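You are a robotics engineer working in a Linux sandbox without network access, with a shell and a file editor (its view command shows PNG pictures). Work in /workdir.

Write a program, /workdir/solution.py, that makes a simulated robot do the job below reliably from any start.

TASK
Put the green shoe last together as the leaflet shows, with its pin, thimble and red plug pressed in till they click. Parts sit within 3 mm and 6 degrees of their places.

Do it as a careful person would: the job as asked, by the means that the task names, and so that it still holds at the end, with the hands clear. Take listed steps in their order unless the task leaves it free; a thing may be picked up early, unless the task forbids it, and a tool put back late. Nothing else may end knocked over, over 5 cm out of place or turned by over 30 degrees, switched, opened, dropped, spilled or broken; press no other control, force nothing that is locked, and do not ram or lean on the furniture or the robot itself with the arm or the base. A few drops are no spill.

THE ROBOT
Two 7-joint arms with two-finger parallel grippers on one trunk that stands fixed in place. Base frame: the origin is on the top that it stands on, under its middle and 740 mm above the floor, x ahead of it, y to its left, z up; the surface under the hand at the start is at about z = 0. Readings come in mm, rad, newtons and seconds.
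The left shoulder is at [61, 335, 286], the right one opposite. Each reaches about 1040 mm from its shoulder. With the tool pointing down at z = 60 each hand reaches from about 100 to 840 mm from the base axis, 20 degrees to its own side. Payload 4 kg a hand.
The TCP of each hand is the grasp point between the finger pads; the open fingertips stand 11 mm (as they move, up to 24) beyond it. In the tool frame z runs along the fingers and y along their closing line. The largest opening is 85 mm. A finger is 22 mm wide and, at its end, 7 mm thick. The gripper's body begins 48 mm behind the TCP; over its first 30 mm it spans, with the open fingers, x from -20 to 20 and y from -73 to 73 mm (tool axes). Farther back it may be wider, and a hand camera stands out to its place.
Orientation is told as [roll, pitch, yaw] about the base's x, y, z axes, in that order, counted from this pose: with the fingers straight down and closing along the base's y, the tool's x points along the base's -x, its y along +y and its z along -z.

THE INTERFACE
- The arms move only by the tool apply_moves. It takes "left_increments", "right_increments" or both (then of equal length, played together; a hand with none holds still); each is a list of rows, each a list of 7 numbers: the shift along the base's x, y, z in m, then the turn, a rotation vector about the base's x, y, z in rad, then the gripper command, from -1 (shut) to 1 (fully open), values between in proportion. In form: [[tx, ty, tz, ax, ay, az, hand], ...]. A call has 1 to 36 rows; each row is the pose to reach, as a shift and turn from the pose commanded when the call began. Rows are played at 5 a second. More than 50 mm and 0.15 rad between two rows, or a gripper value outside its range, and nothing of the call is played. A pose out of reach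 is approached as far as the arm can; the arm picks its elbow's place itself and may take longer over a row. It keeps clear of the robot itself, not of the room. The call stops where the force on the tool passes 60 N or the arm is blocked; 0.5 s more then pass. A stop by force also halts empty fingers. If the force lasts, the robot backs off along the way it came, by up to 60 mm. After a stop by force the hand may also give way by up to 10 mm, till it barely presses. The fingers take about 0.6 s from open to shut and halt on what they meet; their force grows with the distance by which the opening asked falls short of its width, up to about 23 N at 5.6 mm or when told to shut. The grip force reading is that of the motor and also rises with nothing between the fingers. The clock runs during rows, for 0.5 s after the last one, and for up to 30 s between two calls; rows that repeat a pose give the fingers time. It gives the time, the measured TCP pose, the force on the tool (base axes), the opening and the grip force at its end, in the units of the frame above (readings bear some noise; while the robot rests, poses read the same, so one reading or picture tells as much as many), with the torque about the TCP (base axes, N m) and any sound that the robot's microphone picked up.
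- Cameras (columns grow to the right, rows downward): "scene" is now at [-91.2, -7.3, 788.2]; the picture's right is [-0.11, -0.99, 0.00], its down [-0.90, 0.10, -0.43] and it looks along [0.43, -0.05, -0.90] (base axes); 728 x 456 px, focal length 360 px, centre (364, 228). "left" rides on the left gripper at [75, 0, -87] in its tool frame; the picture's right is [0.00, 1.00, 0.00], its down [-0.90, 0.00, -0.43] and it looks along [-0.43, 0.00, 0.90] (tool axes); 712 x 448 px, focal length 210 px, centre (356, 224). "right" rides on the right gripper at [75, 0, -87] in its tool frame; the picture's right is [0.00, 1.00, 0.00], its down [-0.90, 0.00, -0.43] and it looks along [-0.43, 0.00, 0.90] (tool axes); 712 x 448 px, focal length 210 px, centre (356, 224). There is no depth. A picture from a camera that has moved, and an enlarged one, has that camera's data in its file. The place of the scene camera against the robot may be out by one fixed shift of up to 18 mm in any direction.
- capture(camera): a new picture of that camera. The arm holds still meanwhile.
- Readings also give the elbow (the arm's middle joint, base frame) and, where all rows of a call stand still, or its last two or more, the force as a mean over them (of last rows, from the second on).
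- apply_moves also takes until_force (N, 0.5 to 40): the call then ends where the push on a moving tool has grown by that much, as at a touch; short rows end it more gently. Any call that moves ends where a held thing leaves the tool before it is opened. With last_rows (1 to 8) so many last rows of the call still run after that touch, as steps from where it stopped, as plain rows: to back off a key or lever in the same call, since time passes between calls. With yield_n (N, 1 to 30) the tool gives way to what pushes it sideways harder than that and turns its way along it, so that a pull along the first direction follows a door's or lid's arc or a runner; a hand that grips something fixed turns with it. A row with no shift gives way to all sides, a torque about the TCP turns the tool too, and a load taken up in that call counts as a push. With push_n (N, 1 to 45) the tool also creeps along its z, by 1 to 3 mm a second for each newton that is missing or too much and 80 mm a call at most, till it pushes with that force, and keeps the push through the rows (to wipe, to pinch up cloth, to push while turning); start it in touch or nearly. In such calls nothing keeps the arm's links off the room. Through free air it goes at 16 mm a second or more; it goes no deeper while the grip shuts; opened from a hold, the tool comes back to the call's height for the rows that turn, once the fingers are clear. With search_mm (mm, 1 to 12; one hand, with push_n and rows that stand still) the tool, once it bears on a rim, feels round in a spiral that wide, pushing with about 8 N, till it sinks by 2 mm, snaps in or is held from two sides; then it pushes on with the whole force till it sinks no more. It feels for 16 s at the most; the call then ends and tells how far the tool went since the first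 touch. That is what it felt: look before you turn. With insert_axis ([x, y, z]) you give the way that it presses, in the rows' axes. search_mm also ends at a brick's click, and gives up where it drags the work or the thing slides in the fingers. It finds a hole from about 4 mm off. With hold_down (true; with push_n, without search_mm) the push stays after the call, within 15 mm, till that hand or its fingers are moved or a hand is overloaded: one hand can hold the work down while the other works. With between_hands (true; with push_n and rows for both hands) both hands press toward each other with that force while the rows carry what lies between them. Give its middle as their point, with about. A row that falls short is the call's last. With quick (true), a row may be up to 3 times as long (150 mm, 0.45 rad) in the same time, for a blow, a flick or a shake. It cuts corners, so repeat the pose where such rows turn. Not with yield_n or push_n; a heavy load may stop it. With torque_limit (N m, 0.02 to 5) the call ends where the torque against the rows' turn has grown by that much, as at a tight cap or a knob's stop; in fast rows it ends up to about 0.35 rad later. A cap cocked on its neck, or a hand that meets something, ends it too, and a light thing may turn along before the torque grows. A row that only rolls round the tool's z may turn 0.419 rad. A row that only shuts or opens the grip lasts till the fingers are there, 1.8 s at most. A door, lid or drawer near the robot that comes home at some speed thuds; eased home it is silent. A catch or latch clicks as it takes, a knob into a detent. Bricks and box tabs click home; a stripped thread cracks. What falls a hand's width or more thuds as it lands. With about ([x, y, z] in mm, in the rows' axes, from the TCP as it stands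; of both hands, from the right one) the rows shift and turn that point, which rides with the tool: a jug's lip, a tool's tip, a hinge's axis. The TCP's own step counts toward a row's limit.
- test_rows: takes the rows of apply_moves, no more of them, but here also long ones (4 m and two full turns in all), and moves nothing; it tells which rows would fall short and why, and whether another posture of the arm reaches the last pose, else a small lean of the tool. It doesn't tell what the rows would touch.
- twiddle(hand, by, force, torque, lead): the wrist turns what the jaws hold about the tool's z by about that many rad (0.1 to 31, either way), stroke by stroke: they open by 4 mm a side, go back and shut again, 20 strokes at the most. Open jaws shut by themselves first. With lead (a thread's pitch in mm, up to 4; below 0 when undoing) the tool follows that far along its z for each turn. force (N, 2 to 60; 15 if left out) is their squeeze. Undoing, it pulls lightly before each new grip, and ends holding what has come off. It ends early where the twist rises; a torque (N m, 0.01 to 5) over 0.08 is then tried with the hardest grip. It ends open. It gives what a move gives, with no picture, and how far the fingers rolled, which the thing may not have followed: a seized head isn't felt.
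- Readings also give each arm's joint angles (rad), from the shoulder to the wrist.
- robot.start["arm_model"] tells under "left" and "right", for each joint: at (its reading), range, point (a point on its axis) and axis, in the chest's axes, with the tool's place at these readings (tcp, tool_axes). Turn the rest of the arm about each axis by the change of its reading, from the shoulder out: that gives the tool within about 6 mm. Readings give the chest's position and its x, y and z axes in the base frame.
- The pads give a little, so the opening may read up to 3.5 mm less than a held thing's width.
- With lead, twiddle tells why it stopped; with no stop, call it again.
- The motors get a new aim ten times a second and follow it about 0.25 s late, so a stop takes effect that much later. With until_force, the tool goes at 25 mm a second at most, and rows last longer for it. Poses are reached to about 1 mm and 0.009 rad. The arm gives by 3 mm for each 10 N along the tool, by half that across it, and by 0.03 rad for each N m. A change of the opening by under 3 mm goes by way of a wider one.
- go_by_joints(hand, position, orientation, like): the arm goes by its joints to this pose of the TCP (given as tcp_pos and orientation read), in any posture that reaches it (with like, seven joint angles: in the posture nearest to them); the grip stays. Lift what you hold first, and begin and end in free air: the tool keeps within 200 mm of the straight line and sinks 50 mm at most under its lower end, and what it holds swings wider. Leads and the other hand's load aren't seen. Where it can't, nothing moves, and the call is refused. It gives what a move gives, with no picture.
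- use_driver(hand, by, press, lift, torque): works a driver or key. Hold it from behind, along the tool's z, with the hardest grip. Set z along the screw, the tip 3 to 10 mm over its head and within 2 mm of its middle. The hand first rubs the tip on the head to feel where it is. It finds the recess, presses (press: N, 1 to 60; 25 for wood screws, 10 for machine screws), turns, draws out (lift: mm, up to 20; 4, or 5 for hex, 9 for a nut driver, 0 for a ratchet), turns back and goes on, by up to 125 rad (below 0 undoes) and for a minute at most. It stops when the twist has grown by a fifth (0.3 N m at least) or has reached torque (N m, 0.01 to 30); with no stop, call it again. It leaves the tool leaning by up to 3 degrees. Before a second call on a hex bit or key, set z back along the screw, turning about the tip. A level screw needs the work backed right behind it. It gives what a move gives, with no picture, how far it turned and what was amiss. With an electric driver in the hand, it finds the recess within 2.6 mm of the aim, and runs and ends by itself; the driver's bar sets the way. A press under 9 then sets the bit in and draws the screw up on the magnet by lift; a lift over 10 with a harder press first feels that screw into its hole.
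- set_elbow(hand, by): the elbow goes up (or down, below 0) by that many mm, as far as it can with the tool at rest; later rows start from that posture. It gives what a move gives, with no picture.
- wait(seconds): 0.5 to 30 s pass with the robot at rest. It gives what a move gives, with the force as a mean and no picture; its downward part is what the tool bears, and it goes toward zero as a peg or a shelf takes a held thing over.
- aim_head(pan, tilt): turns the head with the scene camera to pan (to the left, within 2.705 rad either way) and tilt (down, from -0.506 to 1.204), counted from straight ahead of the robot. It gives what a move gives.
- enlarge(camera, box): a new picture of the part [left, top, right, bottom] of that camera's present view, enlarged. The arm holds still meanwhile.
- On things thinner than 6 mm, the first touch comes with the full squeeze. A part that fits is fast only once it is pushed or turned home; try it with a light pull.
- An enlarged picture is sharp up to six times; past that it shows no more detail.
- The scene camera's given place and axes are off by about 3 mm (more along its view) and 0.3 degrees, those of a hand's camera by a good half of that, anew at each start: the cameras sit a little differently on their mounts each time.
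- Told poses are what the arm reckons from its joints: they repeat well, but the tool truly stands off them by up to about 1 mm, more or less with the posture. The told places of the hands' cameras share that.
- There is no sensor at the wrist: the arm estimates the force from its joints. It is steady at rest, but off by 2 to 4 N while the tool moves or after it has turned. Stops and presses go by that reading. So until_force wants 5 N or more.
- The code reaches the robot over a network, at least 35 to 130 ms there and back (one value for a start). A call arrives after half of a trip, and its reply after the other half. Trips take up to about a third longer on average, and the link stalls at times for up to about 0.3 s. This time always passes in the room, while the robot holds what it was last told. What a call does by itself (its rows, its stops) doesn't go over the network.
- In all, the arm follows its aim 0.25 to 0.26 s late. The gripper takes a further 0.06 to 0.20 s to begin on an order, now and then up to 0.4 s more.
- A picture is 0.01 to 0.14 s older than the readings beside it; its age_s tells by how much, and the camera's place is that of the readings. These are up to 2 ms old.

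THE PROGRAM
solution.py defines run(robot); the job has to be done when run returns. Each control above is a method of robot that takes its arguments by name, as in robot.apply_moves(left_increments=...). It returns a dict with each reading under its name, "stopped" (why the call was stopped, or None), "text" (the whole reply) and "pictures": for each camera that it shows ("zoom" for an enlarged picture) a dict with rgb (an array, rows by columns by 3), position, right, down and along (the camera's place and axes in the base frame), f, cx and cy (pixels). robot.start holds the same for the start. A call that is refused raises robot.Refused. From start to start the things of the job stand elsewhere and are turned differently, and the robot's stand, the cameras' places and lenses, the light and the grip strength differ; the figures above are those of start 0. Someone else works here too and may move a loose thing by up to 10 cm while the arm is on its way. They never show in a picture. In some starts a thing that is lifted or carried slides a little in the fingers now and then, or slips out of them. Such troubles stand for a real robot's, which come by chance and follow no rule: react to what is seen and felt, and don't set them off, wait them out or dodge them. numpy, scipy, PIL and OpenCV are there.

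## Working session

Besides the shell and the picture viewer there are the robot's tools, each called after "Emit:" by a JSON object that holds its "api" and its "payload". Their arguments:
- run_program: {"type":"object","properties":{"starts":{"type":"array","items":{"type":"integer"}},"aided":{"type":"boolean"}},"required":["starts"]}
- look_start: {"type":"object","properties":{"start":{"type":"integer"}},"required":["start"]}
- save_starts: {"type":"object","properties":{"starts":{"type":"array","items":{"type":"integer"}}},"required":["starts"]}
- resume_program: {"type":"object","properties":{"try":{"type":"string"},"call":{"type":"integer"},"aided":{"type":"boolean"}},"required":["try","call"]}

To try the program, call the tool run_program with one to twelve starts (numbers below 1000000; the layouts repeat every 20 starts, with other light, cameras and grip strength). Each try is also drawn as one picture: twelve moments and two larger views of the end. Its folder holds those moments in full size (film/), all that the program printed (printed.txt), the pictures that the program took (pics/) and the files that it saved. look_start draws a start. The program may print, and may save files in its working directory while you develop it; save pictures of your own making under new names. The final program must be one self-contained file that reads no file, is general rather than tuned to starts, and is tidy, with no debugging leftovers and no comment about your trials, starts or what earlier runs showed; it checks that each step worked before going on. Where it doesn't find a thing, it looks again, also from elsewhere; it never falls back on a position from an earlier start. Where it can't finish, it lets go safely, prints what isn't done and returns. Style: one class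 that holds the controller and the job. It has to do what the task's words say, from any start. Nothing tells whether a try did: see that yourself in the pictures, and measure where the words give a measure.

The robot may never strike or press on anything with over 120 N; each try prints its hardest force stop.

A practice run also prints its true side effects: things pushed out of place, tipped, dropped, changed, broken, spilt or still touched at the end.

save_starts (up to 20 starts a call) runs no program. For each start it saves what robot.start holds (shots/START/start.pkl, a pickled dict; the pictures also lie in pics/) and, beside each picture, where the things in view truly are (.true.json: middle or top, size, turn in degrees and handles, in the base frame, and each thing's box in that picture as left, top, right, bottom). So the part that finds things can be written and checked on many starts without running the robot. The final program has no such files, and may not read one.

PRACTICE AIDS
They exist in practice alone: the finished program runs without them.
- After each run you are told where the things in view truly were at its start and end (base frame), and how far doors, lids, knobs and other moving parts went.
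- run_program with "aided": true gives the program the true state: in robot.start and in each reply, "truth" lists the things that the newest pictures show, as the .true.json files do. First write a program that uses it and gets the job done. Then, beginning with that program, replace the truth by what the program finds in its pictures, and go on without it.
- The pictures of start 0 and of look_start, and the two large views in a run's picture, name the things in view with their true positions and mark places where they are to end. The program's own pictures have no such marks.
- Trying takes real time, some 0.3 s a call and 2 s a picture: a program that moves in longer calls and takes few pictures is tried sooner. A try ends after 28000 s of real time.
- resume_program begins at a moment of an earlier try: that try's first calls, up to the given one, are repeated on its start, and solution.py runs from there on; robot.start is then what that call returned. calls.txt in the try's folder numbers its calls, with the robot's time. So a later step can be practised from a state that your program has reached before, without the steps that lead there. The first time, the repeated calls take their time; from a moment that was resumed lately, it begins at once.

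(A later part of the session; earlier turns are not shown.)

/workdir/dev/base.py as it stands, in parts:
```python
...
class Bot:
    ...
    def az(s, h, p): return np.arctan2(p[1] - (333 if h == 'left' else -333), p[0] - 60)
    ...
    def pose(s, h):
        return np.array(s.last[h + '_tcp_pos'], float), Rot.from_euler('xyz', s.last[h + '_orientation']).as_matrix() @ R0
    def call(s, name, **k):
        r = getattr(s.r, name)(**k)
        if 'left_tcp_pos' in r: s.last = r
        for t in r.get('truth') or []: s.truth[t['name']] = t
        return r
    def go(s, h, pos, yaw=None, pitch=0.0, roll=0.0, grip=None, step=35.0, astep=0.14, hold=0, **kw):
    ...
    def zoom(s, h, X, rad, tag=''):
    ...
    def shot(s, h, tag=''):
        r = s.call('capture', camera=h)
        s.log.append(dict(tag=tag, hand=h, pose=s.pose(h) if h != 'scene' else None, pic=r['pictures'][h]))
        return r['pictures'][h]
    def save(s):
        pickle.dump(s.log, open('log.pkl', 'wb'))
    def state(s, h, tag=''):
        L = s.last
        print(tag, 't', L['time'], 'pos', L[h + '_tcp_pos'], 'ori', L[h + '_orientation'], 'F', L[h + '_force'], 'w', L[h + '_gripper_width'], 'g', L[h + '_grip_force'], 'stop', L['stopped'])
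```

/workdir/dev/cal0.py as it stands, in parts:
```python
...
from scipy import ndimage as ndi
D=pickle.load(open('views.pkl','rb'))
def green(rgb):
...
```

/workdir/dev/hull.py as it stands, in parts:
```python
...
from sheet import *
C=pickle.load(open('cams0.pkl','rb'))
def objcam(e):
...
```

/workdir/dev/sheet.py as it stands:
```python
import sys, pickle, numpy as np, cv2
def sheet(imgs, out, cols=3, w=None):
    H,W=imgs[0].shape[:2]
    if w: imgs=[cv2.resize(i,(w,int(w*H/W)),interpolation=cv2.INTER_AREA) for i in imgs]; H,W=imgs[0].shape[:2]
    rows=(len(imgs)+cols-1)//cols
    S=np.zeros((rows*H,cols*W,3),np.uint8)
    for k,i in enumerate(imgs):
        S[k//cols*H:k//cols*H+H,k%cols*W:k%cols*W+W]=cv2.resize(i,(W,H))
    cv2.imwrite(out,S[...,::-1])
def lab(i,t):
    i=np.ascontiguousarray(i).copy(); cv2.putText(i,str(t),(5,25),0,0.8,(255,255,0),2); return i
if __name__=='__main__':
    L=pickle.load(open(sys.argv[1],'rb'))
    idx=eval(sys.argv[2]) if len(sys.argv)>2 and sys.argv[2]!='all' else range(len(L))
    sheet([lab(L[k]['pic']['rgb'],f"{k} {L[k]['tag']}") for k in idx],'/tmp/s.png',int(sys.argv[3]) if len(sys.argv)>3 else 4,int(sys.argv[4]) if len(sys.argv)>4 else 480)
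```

View /tmp/s.png

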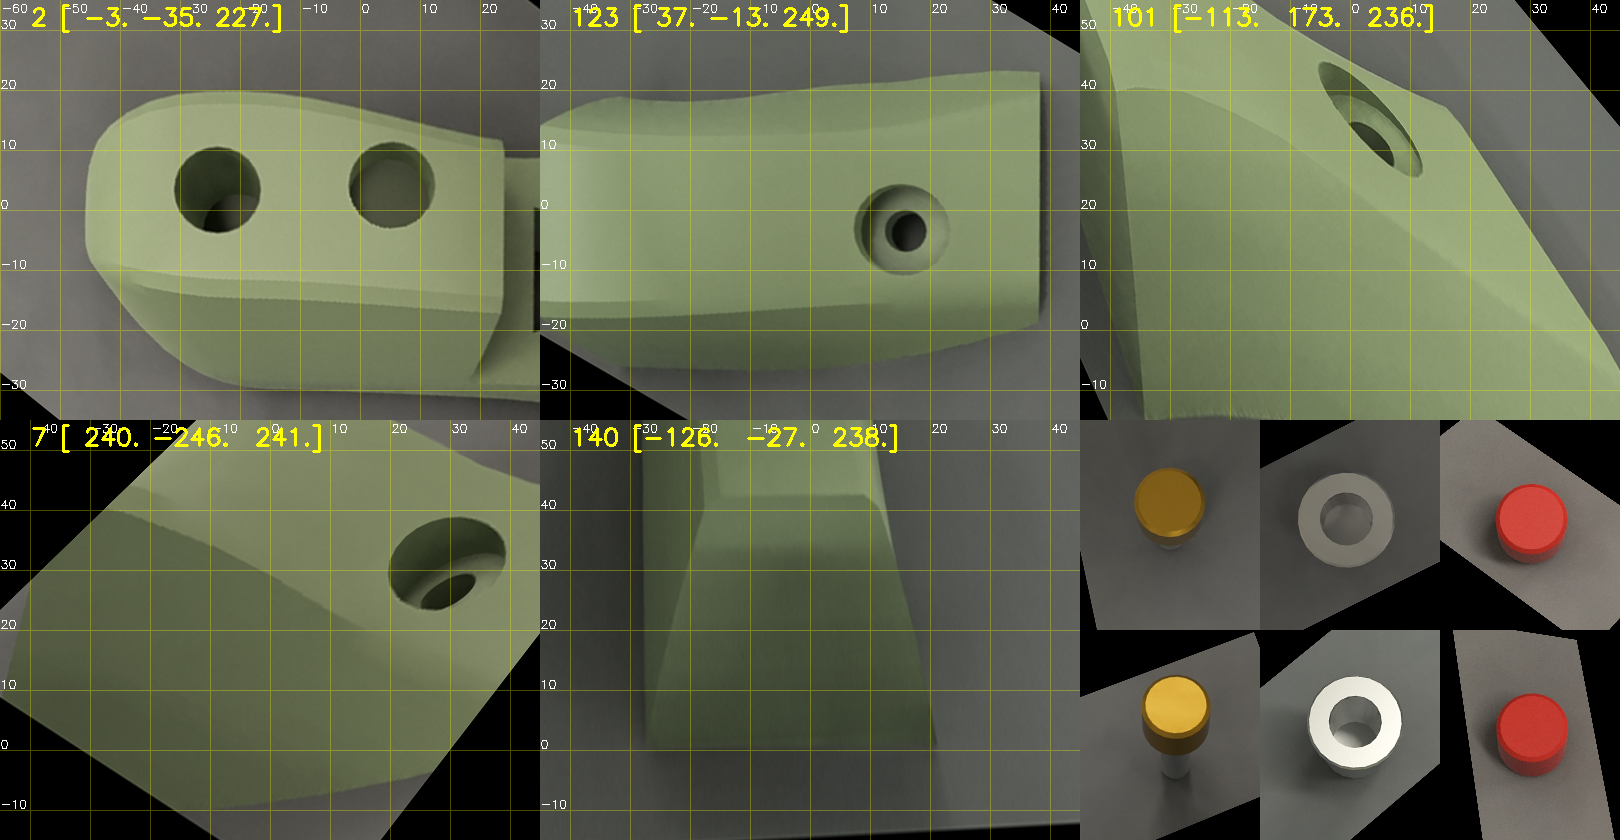

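```bash
cd /workdir/dev; cat > geo.py <<'EOF'
import cv2
import numpy as np
from scipy import ndimage
from scipy.spatial.transform import Rotation

UP = np.array([0.0, 0.0, 1.0])


def unit(v):
    v = np.asarray(v, float)
    return v / np.maximum(np.linalg.norm(v, axis=-1, keepdims=True), 1e-12)


def rot(vector):
    return Rotation.from_rotvec(np.asarray(vector, float)).as_matrix()


def rotvec(matrix):
    return Rotation.from_matrix(matrix[:3, :3]).as_rotvec()


def frame(position=(0, 0, 0), turn=0.0):
    """A rigid transform from a position and a rotation matrix or a yaw."""
    out = np.eye(4)
    out[:3, :3] = turn if np.ndim(turn) else rot([0, 0, turn])
    out[:3, 3] = position
    return out


def inverse(pose):
    return frame(-pose[:3, :3].T @ pose[:3, 3], pose[:3, :3].T)


def carry(pose, points):
    return np.asarray(points, float) @ pose[:3, :3].T + pose[:3, 3]


def yaw_of(pose):
    return np.arctan2(pose[1, 0] - pose[0, 1], pose[0, 0] + pose[1, 1])


def lean_of(pose):
    return np.arccos(np.clip(pose[2, 2], -1, 1))


def wrap(angle):
    return (angle + np.pi) % (2 * np.pi) - np.pi


def circle(x, y, radius, z, count=24):
    a = np.arange(count) * 2 * np.pi / count
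    return np.c_[x + radius * np.cos(a), y + radius * np.sin(a), np.full(count, float(z))]


class Shape:
    """A surface mesh made of stacks of rings, with lines drawn on it."""

    def __init__(self, solids, lines=(), hidden=None):
        points, faces, drawn = [], [], []
        for rings in solids:
            count, size = np.shape(rings)[:2]
            index = len(points) + np.arange(count * size).reshape(count, size)
            points.extend(np.reshape(rings, (-1, 3)))
            after = np.roll(index, -1, 1)
            mesh = [np.stack([index[:-1], after[:-1], after[1:]], -1), np.stack([index[:-1], after[1:], index[1:]], -1)]
            for end in (index[0][::-1], index[-1]):
                half = size // 2
                a, b = end[:half], end[::-1][:half]
                mesh += [np.stack([a[:-1], a[1:], b[1:]], -1), np.stack([a[:-1], b[1:], b[:-1]], -1)]
            mesh = np.vstack([m.reshape(-1, 3) for m in mesh])
            corners = np.array(points)[mesh]
            faces.append(mesh if np.linalg.det(corners).sum() > 0 else mesh[:, ::-1])
        for line in lines:
            index = len(points) + np.arange(len(line))
            points.extend(line)
            drawn.extend(zip(index[:-1], index[1:]))
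        self.points = np.array(points, float)
        _, first, same = np.unique(self.points.round(5), axis=0, return_index=True, return_inverse=True)
        faces = first[same.ravel()][np.vstack(faces)]
        a, b, c = self.points[faces].transpose(1, 0, 2)
        normals = np.cross(b - a, c - a)
        real = np.linalg.norm(normals, axis=1) > 1e-6
        self.faces, self.normals = faces[real], unit(normals[real])
        sides = {}
        for number, face in enumerate(self.faces):
            for k in range(3):
                sides.setdefault(tuple(sorted((face[k], face[k - 1]))), []).append(number)
        self.edges = np.array(list(sides) + drawn)
        self.sides = np.array([(f[0], f[-1]) for f in sides.values()] + [(-1, -1)] * len(drawn))
        self.drawn = self.sides[:, 0] < 0
        self.sharp = np.sum(self.normals[self.sides[:, 0]] * self.normals[self.sides[:, 1]], 1) < 0.83
        self.hidden = hidden
        self.body = self.points[np.unique(self.faces)]
        self.middle = (self.body.min(0) + self.body.max(0)) / 2
        self.radius = np.linalg.norm(self.body - self.middle, axis=1).max()

    def covers(self, eye, points):
        """Which of the points this shape hides from the eye."""
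        front = np.sum((eye - self.points[self.faces[:, 0]]) * self.normals, 1) > 0
        a, b, c = (self.points[self.faces[front]] - eye).transpose(1, 0, 2)
        rays = points - eye
        inside = (rays @ np.cross(a, b).T < 0) & (rays @ np.cross(b, c).T < 0) & (rays @ np.cross(c, a).T < 0)
        ray, face = np.nonzero(inside)
        normals = self.normals[front][face]
        share = np.sum(a[face] * normals, 1) / np.minimum(np.sum(rays[ray] * normals, 1), -1e-9)
        out = np.zeros(len(points), bool)
        out[ray[(1 - share) * np.linalg.norm(rays[ray], axis=1) > 1.2]] = True
        return out

    def contour(self, eye, spacing):
        """Points along the edges seen from the eye, their directions and whether they bound the shape."""
        front = np.sum((eye - self.points[self.faces[:, 0]]) * self.normals, 1) > 0
        one, two = front[self.sides[:, 0]], front[self.sides[:, 1]]
        rim = (one != two) & ~self.drawn
        chosen = np.nonzero(self.drawn | rim | (one & two & self.sharp))[0]
        a, b = self.points[self.edges[chosen]].transpose(1, 0, 2)
        ends = np.cumsum(np.linalg.norm(b - a, axis=1) * np.where(self.drawn[chosen], 2.0, 1.0))
        marks = np.arange(spacing / 2, ends[-1], spacing)
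        which = np.searchsorted(ends, marks)
        starts = np.r_[0, ends[:-1]]
        share = ((marks - starts[which]) / (ends - starts)[which])[:, None]
        points = a[which] * (1 - share) + b[which] * share
        seen = ~self.covers(eye, points)
        if self.hidden:
            seen &= ~self.hidden(points) | self.drawn[chosen][which]
        self.debug = (self.edges[chosen][which][seen], share[seen, 0])
        return points[seen], unit(b - a)[which][seen], rim[chosen][which][seen]


class View:
    """A picture and the pinhole camera that took it."""

    def __init__(self, picture):
        self.rgb = np.ascontiguousarray(picture["rgb"])
        axes = np.array([picture["right"], picture["down"], picture["along"]], float).T
        self.pose = frame(picture["position"], Rotation.from_matrix(axes).as_matrix())
        self.f, self.centre = picture["f"], np.array([picture["cx"], picture["cy"]])
        self.size = np.array(self.rgb.shape[1::-1])
        light = np.log(cv2.GaussianBlur(self.rgb.astype(np.float32), (0, 0), 0.9) + 14)
        r, g, b = light.transpose(2, 0, 1)
        self.tones = np.dstack([(r + g + b) / 3, 1.6 * (g - b), 1.2 * (r - g)])

    @property
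    def eye(self):
        return self.pose[:3, 3]

    def pixels(self, points):
        p = carry(inverse(self.pose), points)
        return self.centre + self.f * p[..., :2] / np.maximum(p[..., 2:], 1e-3)

    def scale(self, points):
        """Pixels for each mm at these points."""
        return self.f / np.maximum((np.asarray(points) - self.eye) @ self.pose[:3, 2], 1.0)

    def rays(self, pixels):
        p = (np.asarray(pixels, float) - self.centre) / self.f
        return np.concatenate([p, np.ones_like(p[..., :1])], -1) @ self.pose[:3, :3].T

    def at_height(self, pixels, z):
        rays = self.rays(pixels)
        return self.eye + rays * (z - self.eye[2]) / np.minimum(rays[..., 2:], -1e-6)

    def inside(self, pixels, margin=0):
        return np.all((pixels > margin) & (pixels < self.size - margin), -1)

    def sample(self, image, pixels):
        grid = np.asarray(pixels - 0.5, np.float32)
        return cv2.remap(image, grid[..., 0], grid[..., 1], cv2.INTER_LINEAR, borderMode=cv2.BORDER_REPLICATE)

    def match(self, points, directions, reach):
        """For each edge point: the plane through the eye and the nearest clear edge in the picture, and its strength."""
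        pixels = self.pixels(points)
        along = unit(self.pixels(points + 0.1 * directions) - pixels)
        across = np.c_[-along[:, 1], along[:, 0]]
        span = max(2.5, reach * np.median(self.scale(points)))
        steps = np.arange(-np.ceil(span) - 2, np.ceil(span) + 3)
        line = pixels[:, None] + steps[None, :, None] * across[:, None]
        profile = sum(self.sample(self.tones, line + k * along[:, None]) for k in (-3, -1.5, 0, 1.5, 3)) / 5
        slope = np.linalg.norm(profile[:, 2:] - profile[:, :-2], axis=2)
        peak = (slope[:, 1:-1] >= slope[:, 2:]) & (slope[:, 1:-1] >= slope[:, :-2])
        merit = np.sqrt(slope[:, 1:-1]) * peak * np.exp(-1.2 * (steps[2:-2] / span) ** 2)
        best, rows = merit.argmax(1), np.arange(len(points))
        before, top, after = (slope[rows, best + k] for k in range(3))
        shift = steps[2:-2][best] + np.clip(0.5 * (before - after) / np.minimum(before - 2 * top + after, -1e-6), -1, 1)
        found = pixels + shift[:, None] * across
        planes = unit(np.cross(self.rays(found), self.rays(found + along)))
        strength = np.clip((top - 0.022) / 0.07, 0, 1) * (merit[rows, best] > 0) * self.inside(found, 3)
        return planes, strength
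EOF
cat > model.py <<'EOF'
from geo import *
SEAT = 36.0
def sections(table, back, front, low=0.0, high=np.inf):
    rings = []
    for x, y, top, *widths in table[(table[:, 0] >= back) & (table[:, 0] <= front)]:
        k = min(1.0, top / 42.0)
        levels = np.array([0, 3 * k, 12 * k, 24 * k, SEAT * k, (SEAT * k + top - 2 * k) / 2, top - 2 * k, top])
        z = np.clip(levels, low, high)
        w = np.interp(z, levels, widths)
        rings.append(np.c_[np.full(16, x), np.r_[y - w, y + w[::-1]], np.r_[z, z[::-1]]])
    return rings
def closed(r): return np.vstack([r, r[:1]])
def turned(profile, x=0.0, y=0.0, n=24): return [circle(x, y, r, z, n) for r, z in profile]
def build(table, p):
    BACK, FRONT = -32.0, 44.0
    def top(ring):
        ring = ring.copy(); ring[:, 2] = np.interp(ring[:, 0], table[:, 0], table[:, 2]); return closed(ring)
    def mv(rings, x0, dx, lean=0.0):
        out = []
        for r in rings:
            r = r.copy()
            if abs(r[0, 0] - x0) < 1e-6: r[:, 0] += dx + lean * np.maximum(r[:, 2] - SEAT, 0)
            out.append(r)
        return out
    def tail(z, inset):
        a, b, L = p['root'] - inset, p['tip'] - inset, p['len'] - inset
        return [(0.5, -a, z), (-L, -b, z), (-L, b, z), (0.5, a, z)]
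    fore = Shape([mv(sections(table, 0, FRONT, high=SEAT) + sections(table, FRONT, 200), FRONT, p['ffront']),
                  [tail(0, 0), tail(p['chz'], 0), tail(SEAT, p['ch'])],
                  turned([(3, SEAT), (3, p['dz']), (p['dr'], p['dtop'])], p['dx'], p['dy'], 12)],
                 [closed(circle(p['pinx'], p['piny'], p['pinr'], SEAT))],
                 hidden=lambda q: (abs(q[:, 0]) < 0.6) & (abs(q[:, 1]) < 5.5))
    a, b, L, g = p['sroot'], p['stip'], p['slen'], p['gap']
    heel = Shape([mv(mv(sections(table, -200, BACK) + sections(table, BACK, 0, high=SEAT), BACK, p['hback'], p['hlean']), 0, -g)],
                 [top(circle(p['tx'], p['ty'], p['tr'], 0)), top(circle(p['gx'], p['gy'], p['gr'], 0)),
                  [(-g, -a, 0), (-g, -a, SEAT), (-L, -b, SEAT), (-L, b, SEAT), (-g, a, SEAT), (-g, a, 0)]],
                 hidden=lambda q: (q[:, 0] > -1) & (abs(q[:, 1]) < 8.3))
    inst = Shape([mv(mv(sections(table, BACK, FRONT, low=SEAT), BACK, p['iback'], p['ilean']), FRONT, p['ifront'])],
                 [top(circle(p['pinx'], p['piny'], p['cbr'], 0))])
    return {'last forepart': fore, 'last heel part': heel, 'instep block': inst}
P0 = dict(root=7.9, tip=13, len=18, chz=33, ch=2, dz=43, dr=1.7, dtop=45, dx=-8.8, dy=0, pinx=21, piny=0, pinr=3.2, ffront=0.5,
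          sroot=8.2, stip=13.3, slen=18.3, gap=0.15, hback=0.01, hlean=0.0, tx=-79, ty=6.3, tr=7.2, gx=-49.8, gy=7.2, gr=7.2, iback=0.3, ilean=0.0, ifront=0.1, cbr=7.5)
def table0():
    H = [(-54.3,-2,8),(-52.5,-8.5,14.5),(-50,-13.5,19.5),(-40,-23.5,28.5),(-30,-26.5,31.5),(-20,-27.3,32),(-10,-27.7,31),(0,-28,28.7),(10,-28.5,26),(20,-29,24),(30,-29.3,23),(40,-30,23.5),(55,-31,26)]
    F = [(-40,-35.5,26.5),(-30,-36,30),(-20,-36.3,34),(-10,-36.5,37.3),(0,-36.5,38.3),(10,-35.5,37.5),(20,-33,36),(30,-29.5,34),(40,-23.5,30.5),(50,-16.5,26.5),(60,-7.5,20),(66,0,13.5),(68,5,9)]
    O = np.array([(x-55,a+3,b+3) for x,a,b in H]+[(x+50,a+5.8,b+5.8) for x,a,b in F])
    xs = np.array([-109,-107.5,-104,-98,-90,-78,-64,-48,-32,-22,-11,0,11,22,33,44,56,70,84,97,107,114,118.])
    top = np.interp(xs,[-109,-107.5,-104,-98,-90,-80,-32,-22,-11,5,21,35,44,60,80,100,112,118],[48,58,68,75,77.5,78,78,76,71.5,63,54,47,44,39,33,27,21,14])
    lo, hi = np.interp(xs,O[:,0],O[:,1]), np.interp(xs,O[:,0],O[:,2]); w=(hi-lo)/2
    T=[]
    for x,y,t,ww in zip(xs,(lo+hi)/2,top,w):
        k=min(1,t/42); z=np.array([0,3*k,12*k,24*k,36*k,(36*k+t-2*k)/2,t-2*k,t])/t
        sh=np.interp(z,[0,.06,.2,.45,.6,.8,.96,1],[.92,.97,1,.94,.86,.72,.56,.47])
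        if x>50: sh=sh*np.interp(z,[0,.7,1],[1,1,np.interp(x,[50,80],[1,.3])])
        T.append([x,y,t,*(sh*ww)])
    return np.array(T)
OFF={'last forepart':(-50.1,-5.8,0),'last heel part':(55,-3,0),'instep block':(-6.1,-3.4,-36)}
EOF
cat > fitmodel.py <<'EOF'
import pickle, sys, os, time
from model import *
from sheet import *
def load():
    D=[e for e in pickle.load(open('views.pkl','rb')) if e['tag'] in OFF]
    for e in D:
        e['view']=View(e['pic']); e['told']=e['view'].pose.copy(); e['T']=frame(*e['pose']); e['obj']=(e['run'],e['tag']); e['cam']=(e['run'],e['hand'])
    return D
def setcam(e,c):
    R=e['T'][:3,:3]; e['view'].pose=frame(e['told'][:3,3]+R@c[:3],rot(R@c[3:])@e['told'][:3,:3])
def overlay(v,S,T,sp=0.8):
    im=v.rgb.copy(); P,_,rim=S.contour(carry(inverse(T),v.eye),sp)
    for (x,y),r in zip(v.pixels(carry(T,P)),rim): cv2.circle(im,(int((x-.5)*8),int((y-.5)*8)),5,(255,0,0) if r else (0,0,255),-1,cv2.LINE_AA,3)
    return im
if __name__=='__main__':
    D=load()
    if os.path.exists('fit.pkl'): table,p,cams,objs=pickle.load(open('fit.pkl','rb'))
    else:
        table=table0(); p=dict(P0); cams=pickle.load(open('cams0.pkl','rb'))
        for k in cams: cams[k]=cams[k].copy(); cams[k][2]+=1.1 if k[1]=='left' else -1.0
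        objs={e['obj']:frame([*e['truth']['centre'][:2],0],np.radians(e['truth']['yaw']))@frame(OFF[e['tag']]) for e in D}
    for k in P0: p.setdefault(k,P0[k])
    keys=list(P0); ck=list(cams); ok=list(objs); T0=table0(); nt=table[:,1:].size; ns=nt+len(keys); N=ns+6*len(ck)+3*len(ok)+len(ck)*0
    def unpack(x):
        t=table.copy(); t[:,1:]=x[:nt].reshape(len(t),-1); return t,dict(zip(keys,x[nt:]))
    import geo
    class Pts:
        def __init__(s,solids,lines=(),hidden=None): s.points=np.vstack([np.reshape(r,(-1,3)) for r in solids]+[np.array(l,float) for l in lines])
    import model
    for reach in eval(sys.argv[1]):
        x=np.r_[table[:,1:].ravel(),[p[k] for k in keys]]; S=build(table,p)
        model.Shape=Pts; JV={t:np.zeros((len(S[t].points),3,ns),'f4') for t in S}
        for k in range(ns):
            y=x.copy(); y[k]+=0.01; S2=build(*unpack(y))
            for t in S: JV[t][:,:,k]=(S2[t].points-S[t].points)/0.01
        model.Shape=geo.Shape
        A=np.zeros((N,N)); g=np.zeros(N); allr=[]
        for e in D:
            v=e['view']; setcam(e,cams[e['cam']]); T=objs[e['obj']]; s=S[e['tag']]
            P,Dr,rim=s.contour(carry(inverse(T),v.eye),1.5); ed,sh=s.debug; W=carry(T,P)
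            n,st=v.match(W,Dr@T[:3,:3].T,reach); r=np.sum(n*(W-v.eye),1)
            dark=v.sample(cv2.erode(cv2.GaussianBlur(v.rgb[...,1],(0,0),1),np.ones((9,9))),v.pixels(W)[None])[0]<30
            w=st/(1+(r/(0.3*reach))**2)**2*np.where(dark&~(s.drawn.any()&~rim),0.3,1)
            J=np.zeros((len(r),N)); nl=n@T[:3,:3]
            J[:,:ns]=np.einsum('ia,iak->ik',nl*(1-sh[:,None]),JV[e['tag']][ed[:,0]])+np.einsum('ia,iak->ik',nl*sh[:,None],JV[e['tag']][ed[:,1]])
            k=ns+6*ck.index(e['cam']); R=e['T'][:3,:3]
            J[:,k:k+3]=-n@R; J[:,k+3:k+6]=np.cross(n,W-v.eye)@R
            k=ns+6*len(ck)+3*ok.index(e['obj']); J[:,k:k+2]=n[:,:2]; J[:,k+2]=np.cross(W-T[:3,3],n)[:,2]
            A+=J.T@(J*w[:,None]); g+=J.T@(w*r); allr.append(r[st>0.5])
        def prior(rows,vals,w):
            global A,g
            A+=w*rows.T@rows; g+=w*rows.T@vals
        I=np.eye(N); tb=I[:nt].reshape(len(table),-1,N); xs=table[:,0]
        d=(table-T0)[:,1:]
        for i in range(1,len(table)-1):
            a=(xs[i+1]-xs[i])/(xs[i+1]-xs[i-1])
            prior(tb[i]-a*tb[i-1]-(1-a)*tb[i+1],d[i]-a*d[i-1]-(1-a)*d[i+1],1.0)
        for k in range(3,9): prior(tb[:,k]-.5*tb[:,k-1]-.5*tb[:,k+1],d[:,k]-.5*d[:,k-1]-.5*d[:,k+1],1.0)
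        prior(I[:nt],d.ravel(),0.03)
        pw=np.array([1e4 if k in('gap',) else 2.0 for k in keys]); dp=np.array([p[k]-P0[k] for k in keys])
        prior(I[nt:ns]*np.sqrt(pw)[:,None],dp*np.sqrt(pw),1)
        for j,c in enumerate(ck):
            sc=1/np.array([1.7,1.7,1.7,.003,.003,.003]); prior(I[ns+6*j:ns+6*j+6]*sc[:,None],cams[c]*sc,1.0)
        A[np.diag_indices(N)]+=0.5
        dx=-np.linalg.solve(A,g); table,p=unpack(x+dx[:ns])
        table[:,3:]=np.maximum(table[:,3:],0.3)
        for j,c in enumerate(ck): cams[c]=cams[c]+dx[ns+6*j:ns+6*j+6]
        for j,o in enumerate(ok):
            q=dx[ns+6*len(ck)+3*j:][:3]; T=objs[o]; objs[o]=frame(T[:3,3]+[q[0],q[1],0],yaw_of(T)+q[2])
        r=np.concatenate(allr); print(reach,len(r),np.percentile(abs(r),[50,75,90]).round(3))
    pickle.dump((table,p,cams,objs),open('fit.pkl','wb'))
    np.set_printoptions(linewidth=200,suppress=True)
    print(table.round(1)); print({k:round(float(v),2) for k,v in p.items()})
    for c in cams: print(c,cams[c][:3].round(2),np.degrees(cams[c][3:]).round(2))
    S=build(table,p); ims=[]
    for t in OFF:
        E=[e for e in D if e['tag']==t]
        for e in (E[3],E[len(E)//2-1],E[-7]): ims.append(overlay(e['view'],S[t],objs[e['obj']])[:,94:634])
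    sheet(ims,'/tmp/s.png',3)
EOF
rm -f fit.pkl; time python3 fitmodel.py "[3,3,2.5,2,2,1.5,1.5,1,1,1,.8,.8]"
```

```text
3 59883 [0.544 1.147 1.773]
3 61886 [0.321 0.814 1.399]
2.5 63406 [0.261 0.559 1.112]
2 62740 [0.238 0.471 0.911]
2 63578 [0.229 0.451 0.889]
1.5 62558 [0.215 0.41  0.751]
1.5 63012 [0.209 0.405 0.752]
1 60397 [0.192 0.355 0.604]
1 60455 [0.187 0.351 0.601]
1 60321 [0.185 0.347 0.595]
0.8 59073 [0.177 0.328 0.547]
0.8 59052 [0.174 0.327 0.546]
[[-109.     6.    47.1    4.6    5.8    6.4    6.1    5.2    4.9    4.8    4.9]
 [-107.5    6.    56.9    9.6   10.7   11.5   11.1    9.9    8.7    7.3    7.2]
 [-104.     5.8   66.9   15.3   16.2   17.3   16.9   15.6   13.3   10.5    9.6]
 [ -98.     5.7   74.5   20.8   21.8   23.4   23.2   21.6   18.2   13.6   11.8]
 [ -90.     5.6   77.8   24.8   26.1   28.1   27.6   25.9   22.1   16.4   13.7]
 [ -78.     5.5   78.1   26.5   28.1   30.3   30.    28.3   24.    17.6   14.8]
 [ -64.     4.8   78.    26.1   27.7   29.9   29.4   27.8   23.4   17.1   14.3]
 [ -48.     2.4   78.    24.5   25.9   28.    27.6   26.    21.7   15.7   13.1]
 [ -32.     0.2   77.9   23.2   24.6   26.4   26.    24.5   20.4   14.6   12.1]
 [ -22.    -0.4   75.7   23.    24.5   26.2   26.    24.2   20.3   14.4   13.8]
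 [ -11.    -0.3   70.9   24.    25.6   27.5   26.9   24.7   20.3   14.6   14. ]
 [   0.     0.6   65.1   25.4   27.4   29.5   28.4   25.5   20.6   14.9   14. ]
 [  11.     1.5   58.8   28.    30.1   31.9   30.1   25.6   20.7   15.3   14.3]
 [  22.     3.    52.5   29.9   32.3   33.8   30.7   25.1   20.7   16.3   15. ]
 [  33.     5.    46.7   32.2   34.9   36.2   32.    24.5   20.9   18.2   16.6]
 [  44.     6.6   42.    34.    36.8   37.9   32.2   23.    20.8   19.1   16.8]
 [  56.     6.9   39.4   34.5   36.9   37.8   31.8   20.9   19.1   18.    14.8]
 [  70.     7.8   35.4   33.3   35.2   35.4   30.2   16.8   14.2   12.1    9. ]
 [  84.     9.1   31.5   29.5   31.1   31.5   27.1   13.2   10.2    7.5    4.7]
 [  97.    10.4   29.    22.7   24.9   26.2   22.9   11.4    8.6    6.2    3.9]
 [ 107.    11.3   26.    15.3   17.6   19.2   17.3    9.1    6.7    4.9    3.1]
 [ 114.    11.7   21.9    8.     9.8   11.2   10.7    6.2    4.6    3.5    2.6]
 [ 118.    12.4   17.5    0.8    2.2    3.5    3.9    3.     2.4    2.     1.9]]
{'root': 7.96, 'tip': 13.05, 'len': 17.96, 'chz': 33.38, 'ch': 1.73, 'dz': 42.76, 'dr': 1.47, 'dtop': 44.92, 'dx': -8.94, 'dy': -0.08, 'pinx': 21.11, 'piny': -0.04, 'pinr': 3.01, 'ffront': 0.46, 'sroot': 8.36, 'stip': 13.19, 'slen': 17.92, 'gap': 0.15, 'hback': -0.09, 'hlean': 0.0, 'tx': -79.77, 'ty': 5.71, 'tr': 7.05, 'gx': -50.72, 'gy': 6.66, 'gr': 7.1, 'iback': -0.02, 'ilean': 0.0, 'ifront': 0.21, 'cbr': 7.69}
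('004_start15', 'left') [1.3  1.67 1.18] [-0.15 -0.08  0.07]
('004_start15', 'right') [ 0.45 -0.49  0.17] [ 0.1   0.01 -0.08]
('004_start18', 'left') [2.76 1.63 1.49] [ 0.12 -0.14 -0.02]
('004_start18', 'right') [ 2.6  -0.37 -0.46] [ 0.16 -0.02  0.09]
real	0m13.407s
user	0m23.013s
sys	0m0.560s
```

View /tmp/s.png

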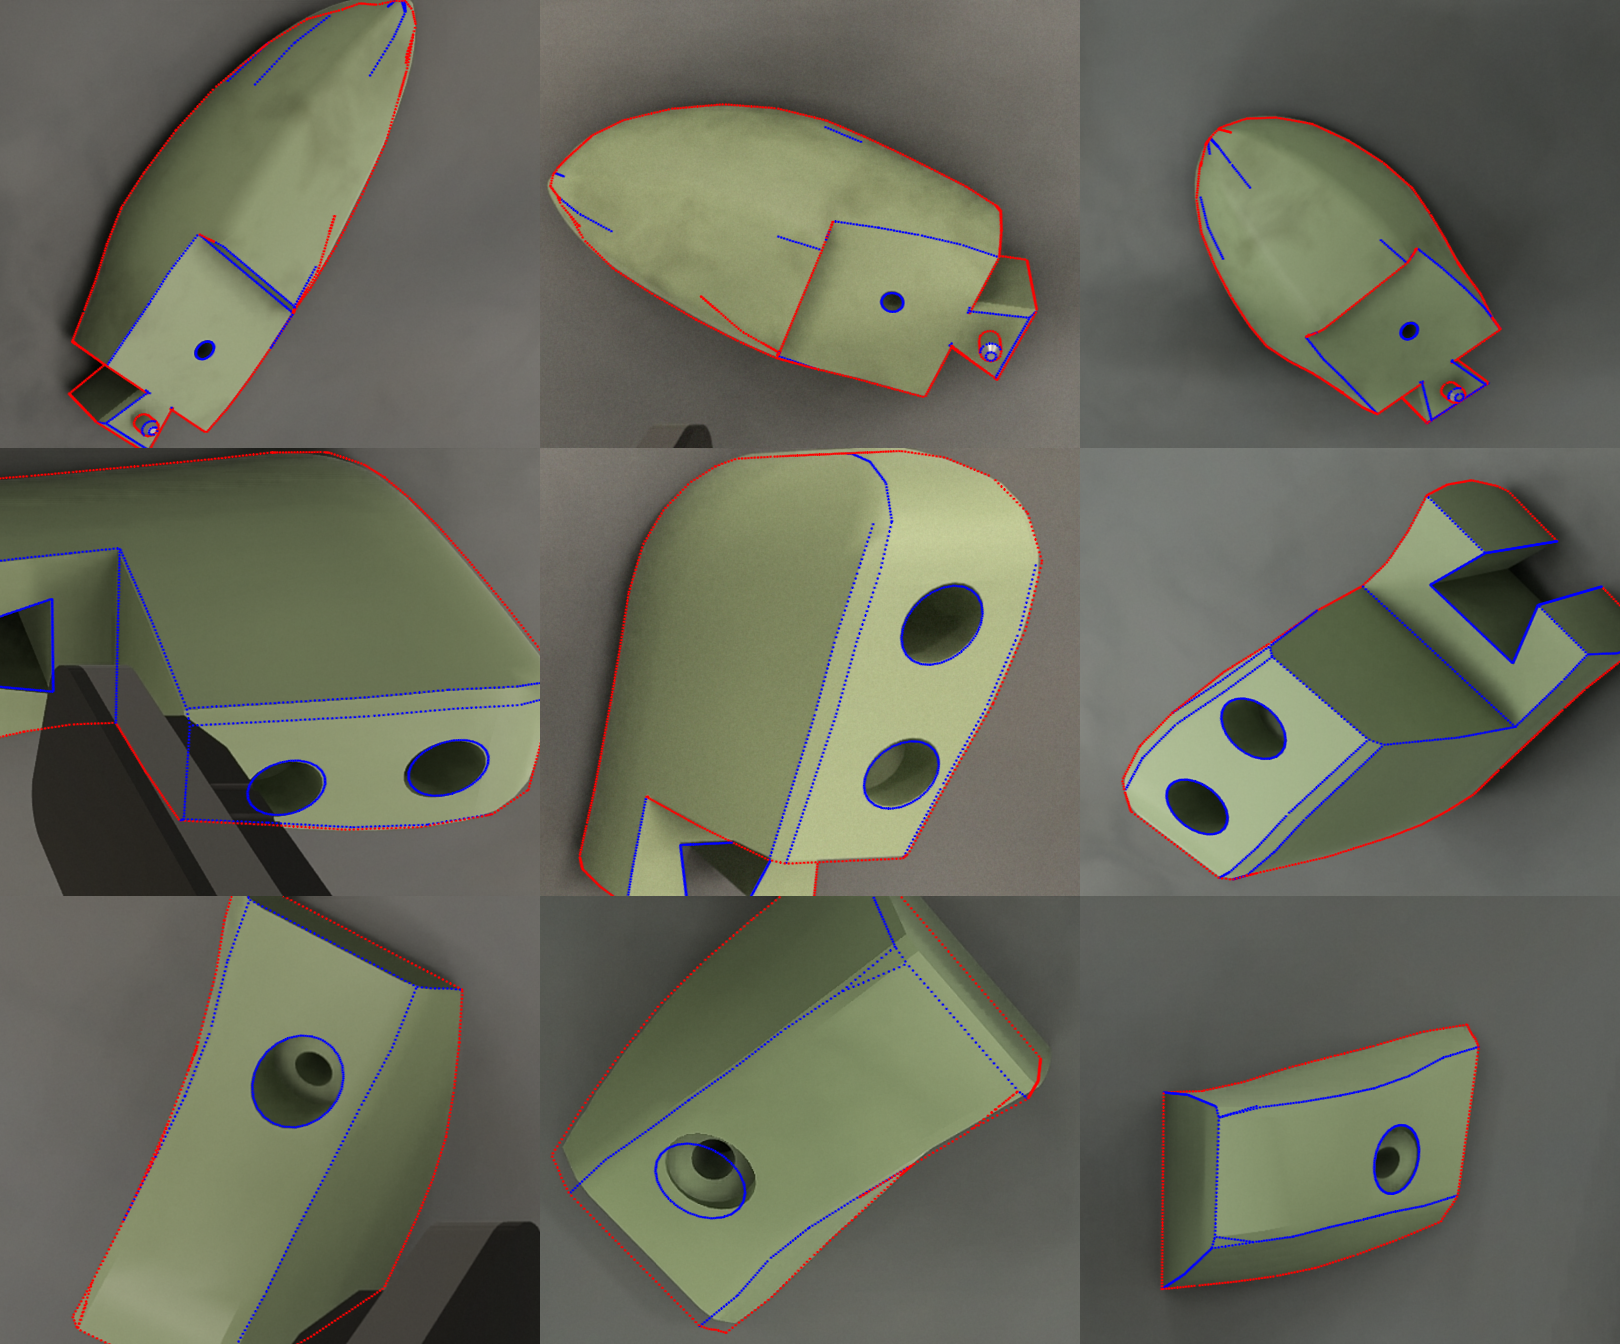

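```bash
cd /workdir/dev; python3 - <<'EOF'
s=open('geo.py').read()
s=s.replace("""        light = np.log(cv2.GaussianBlur(self.rgb.astype(np.float32), (0, 0), 0.9) + 14)
        r, g, b = light.transpose(2, 0, 1)
        self.tones = np.dstack([(r + g + b) / 3, 1.6 * (g - b), 1.2 * (r - g)])
""","""        r, g, b = cv2.GaussianBlur(self.rgb.astype(np.float32), (0, 0), 0.9).transpose(2, 0, 1)
        self.tones = np.dstack([(r + g + b) / 3, 2 * (g - b), 1.5 * (r - g)])
""")
s=s.replace("""        slope = np.linalg.norm(profile[:, 2:] - profile[:, :-2], axis=2)
""","""        slope = np.linalg.norm(profile[:, 2:] - profile[:, :-2], axis=2) / (profile[..., :1].mean(1) + 14)
""")
s=s.replace("def __init__(self, solids, lines=(), hidden=None):","def __init__(self, solids, lines=(), hidden=None, smooth=None):")
s=s.replace("""        self.hidden = hidden
""","""        if smooth:
            self.sharp &= ~smooth(self.points[self.edges].mean(1))
        self.hidden = hidden
""")
open('geo.py','w').write(s)
s=open('model.py').read()
s=s.replace("(abs(q[:, 1]) < 5.5))","(abs(q[:, 1]) < 5.5), smooth=lambda q: q[:, 0] > 46)")
s=s.replace("(abs(q[:, 1]) < 8.3))","(abs(q[:, 1]) < 8.3), smooth=lambda q: q[:, 0] < -90)")
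s=s.replace("97,107,114,118.]","96,105,112,116,118.]")
open('model.py','w').write(s)
s=open('fitmodel.py').read()
s=s.replace("hidden=None): s.points","hidden=None,smooth=None): s.points")
s=s.replace("""def setcam(e,c):
""","""def setcam(e,c):
    c=c+e.get('dv',0)
""")
s=s.replace("""            A+=J.T@(J*w[:,None]); g+=J.T@(w*r); allr.append(r[st>0.5])
""","""            k=ns+6*ck.index(e['cam']); Jv=J[:,k:k+6]; dv=e.get('dv',np.zeros(6)); pv=np.array([.4,.4,.4,.001,.001,.001])**-2*0.3
            Avv=Jv.T@(Jv*w[:,None])+np.diag(pv); Axv=J.T@(Jv*w[:,None]); gv=Jv.T@(w*r)+pv*dv; Ai=np.linalg.inv(Avv); e['back']=(Ai,Axv,gv)
            A+=J.T@(J*w[:,None])-Axv@Ai@Axv.T; g+=J.T@(w*r)-Axv@Ai@gv; allr.append(r[st>0.5]); e['med']=np.median(abs(r[st>0.5]))
""")
s=s.replace("""        table[:,3:]=np.maximum""","""        for e in D:
            Ai,Axv,gv=e['back']; e['dv']=e.get('dv',0)-Ai@(gv+Axv.T@dx)
        table[:,3:]=np.maximum""")
s=s.replace("""    S=build(table,p); ims=[]
""","""    dv=np.array([e['dv'] for e in D]); print('dv rms',dv[:,:3].std(0).round(2),np.degrees(dv[:,3:].std(0)).round(3))
    for e in sorted(D,key=lambda e:-np.linalg.norm(e['dv'][:3]))[:6]: print(e['run'],e['k'],e['hand'],e['tag'],e['dv'][:3].round(2),np.degrees(e['dv'][3:]).round(2),round(e['med'],2),e['pic']['age_s'],e['joints'])
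    S=build(table,p); ims=[]
""")
open('fitmodel.py','w').write(s)
EOF
rm fit.pkl; python3 fitmodel.py "[3,3,2.5,2,2,2,1.5,1.5,1.5,1.5,1,1,1,1,1,1,.8,.8,.8,.8]" | tail -42
```

```text
1 64107 [0.045 0.105 0.25 ]
1 64224 [0.045 0.105 0.25 ]
0.8 63914 [0.044 0.103 0.24 ]
0.8 63719 [0.044 0.102 0.239]
0.8 63808 [0.043 0.102 0.241]
0.8 63719 [0.043 0.102 0.24 ]
[[-109.     5.2   48.     3.3    5.3    6.6    6.5    5.5    5.     4.5    4.1]
 [-107.5    5.6   57.6    8.3   10.3   11.7   11.4   10.1    8.8    7.1    6.3]
 [-104.     5.6   67.4   14.5   16.1   17.7   17.4   15.9   13.5   10.4    9.5]
 [ -98.     5.6   74.5   20.6   21.9   23.6   23.2   21.8   18.4   13.7   11.9]
 [ -90.     5.5   78.    24.6   26.    28.1   27.5   26.    21.9   16.4   13.9]
 [ -78.     5.5   78.1   26.5   28.2   30.3   29.9   28.2   23.8   17.6   14.7]
 [ -64.     4.7   78.    26.1   27.6   29.8   29.5   27.7   23.4   17.1   14.3]
 [ -48.     2.3   78.    24.5   25.9   28.    27.6   26.    21.8   15.7   13.1]
 [ -32.     0.2   78.    23.1   24.4   26.4   26.    24.5   20.4   14.6   12.1]
 [ -22.    -0.5   75.3   23.    24.3   26.2   25.9   24.1   20.2   14.5   14.1]
 [ -11.    -0.3   70.9   24.    25.4   27.5   26.8   24.6   20.6   14.7   14. ]
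 [   0.     0.5   65.    25.5   27.4   29.5   28.3   25.4   20.8   15.1   14. ]
 [  11.     1.6   58.9   27.7   29.9   31.8   29.8   25.5   20.6   15.2   14.2]
 [  22.     3.    52.6   29.5   32.    33.7   30.6   25.    20.5   16.1   15. ]
 [  33.     5.    46.9   31.7   34.6   36.2   31.9   24.5   20.7   18.    16.4]
 [  44.     6.6   42.2   33.5   36.5   37.8   32.2   22.9   20.7   18.8   16.2]
 [  56.     6.9   39.5   34.    36.7   37.7   31.7   21.2   19.3   17.5   14.3]
 [  70.     7.8   34.6   32.9   35.5   35.6   30.3   17.1   14.6   12.2    9. ]
 [  84.     9.1   30.6   28.9   31.4   31.7   27.3   13.7   10.9    8.2    5.2]
 [  96.    10.3   29.    22.8   25.4   26.8   23.2   12.7   10.2    7.5    4.6]
 [ 105.    11.4   27.4   16.5   19.3   21.1   18.8   11.7    9.1    6.5    3.7]
 [ 112.    12.2   24.2   10.    12.2   14.    13.7    8.5    7.     5.1    2.8]
 [ 116.    12.7   20.8    5.2    6.8    8.1    8.6    5.7    4.9    3.9    2.3]
 [ 118.    13.1   18.9    0.5    1.6    2.6    3.1    2.5    2.2    2.     1.4]]
{'root': 7.95, 'tip': 13.02, 'len': 17.99, 'chz': 33.46, 'ch': 1.84, 'dz': 43.34, 'dr': 1.47, 'dtop': 44.98, 'dx': -8.93, 'dy': -0.04, 'pinx': 21.08, 'piny': -0.03, 'pinr': 3.17, 'ffront': 0.43, 'sroot': 8.42, 'stip': 13.38, 'slen': 18.11, 'gap': 0.15, 'hback': -0.21, 'hlean': 0.0, 'tx': -79.83, 'ty': 5.61, 'tr': 7.17, 'gx': -50.81, 'gy': 6.6, 'gr': 7.18, 'iback': -0.03, 'ilean': 0.0, 'ifront': 0.15, 'cbr': 7.73}
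('004_start15', 'left') [1.26 1.87 1.04] [-0.13 -0.07  0.1 ]
('004_start15', 'right') [ 0.44 -0.77 -0.01] [ 0.05  0.03 -0.11]
('004_start18', 'left') [1.34 1.73 0.97] [0.21 0.04 0.04]
('004_start18', 'right') [ 2.64 -0.74 -0.48] [ 0.11 -0.03  0.03]
dv rms [0.31 0.28 0.15] [0.024 0.025 0.016]
004_start18 20 left last forepart [ 0.3  -0.95 -0.08] [0.07 0.02 0.04] 0.05 0.035 [1.077, 0.733, 0.066, 1.349, -0.129, 1.208, 0.719]
004_start18 13 left instep block [-0.55 -0.69 -0.25] [ 0.06 -0.05  0.02] 0.03 0.026 [0.541, 0.483, -0.063, 1.817, -0.117, 0.803, 1.728]
004_start18 40 left last forepart [0.63 0.6  0.07] [-0.05  0.05  0.01] 0.05 0.017 [1.365, 0.764, 0.496, 1.285, -0.436, 1.292, -0.99]
004_start18 50 left last forepart [-0.45  0.74  0.05] [-0.06 -0.05 -0.03] 0.06 0.017 [1.21, 0.911, 0.883, 1.19, -0.71, 1.477, -2.053]
004_start18 101 right last heel part [ 0.83 -0.02  0.09] [ 0.02  0.04 -0.01] 0.04 0.028 [0.307, 1.124, -1.365, 1.346, 1.0, 1.536, 1.127]
004_start18 4 left instep block [-0.68 -0.44 -0.09] [ 0.04 -0.06  0.02] 0.03 0.016 [0.766, 0.602, -0.154, 1.58, 0.251, 1.009, 2.056]
```

```bash
cd /workdir
cd dev; cat > e3.py <<'EOF'
def run(robot):
    b = Bot(robot)
    def js(h, t=''): print(t, h, round(np.degrees(b.yaw[h] - b.az(h, b.pose(h)[0]))), np.round(b.last[h + '_joint angles'], 2), b.last[h + '_elbow'])
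    try:
        for h in ('left', 'right'):
            sg = 1 if h == 'left' else -1
            p = b.pose(h)[0]
            b.go(h, [p[0], p[1], 340])
            q = [380, sg * 430, 340]
            b.go(h, q, b.az(h, q) + np.pi); js(h)
        h = 'right'; q = [260, -20, 200]
        r = robot.test_rows(right_increments=[[-0.12, 0.41, -0.14, 0, 0, 1.0, 1]]); print({k: v for k, v in r.items()})
        b.go(h, q, b.az(h, q) + np.pi); js(h)
        for psi in (220, 260, 300, 330, 345, 300, 240, 180, 120, 60, 30, 15, 90, 180):
            b.go(h, q, b.az(h, q) + np.radians(psi)); js(h)
        b.go(h, q, b.az(h, q) + np.radians(300)); js(h)
        b.call('set_elbow', hand=h, by=300); js(h, 'up'); b.state(h)
        for k in range(3):
            b.go(h, [260, -20, 130]); js(h); b.go(h, q); js(h)
        # hand pictures
        q = [330, -20, 170]
        for yaw in (np.pi, 1.5 * np.pi, 2 * np.pi):
            b.go(h, q, yaw)
            b.go('left', [330, 330, 330], 1.5 * np.pi - 0.0, pitch=0.7)
            for g in ((1, 0, -1) if yaw > 4 and yaw < 5 else (1,)):
                b.go(h, q, yaw, grip=g, hold=6); b.state(h)
                b.zoom('left', np.array(q) + [0, 0, 90], 130, 'hand')
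                b.log[-1]['other'] = b.pose(h)
            b.go(h, q, yaw, grip=1, hold=3)
        b.go('left', [380, 430, 340], np.pi)
        b.go(h, [300, -100, 250], np.pi)
        for g in (1, 0.5, 0, -0.5, -0.7, -1):
            b.go(h, [300, -100, 250], np.pi, grip=g, hold=6); b.state(h)
            r = b.call('enlarge', camera=h, box=[216, 215, 496, 390]); b.log.append(dict(tag='fingers', hand=h, pose=b.pose(h), pic=r['pictures']['zoom'], w=r[h + '_gripper_width'] if h + '_gripper_width' in r else None))
        b.go(h, [300, -100, 250], np.pi, pitch=-0.5, grip=1); b.shot(h, 'post')
        b.go(h, [250, -250, 250], np.pi - 0.7, pitch=-0.5, grip=1); b.shot(h, 'post')
    finally:
        b.save()
EOF
cat base.py e3.py > ../solution.py
```

```text
(no output)
```

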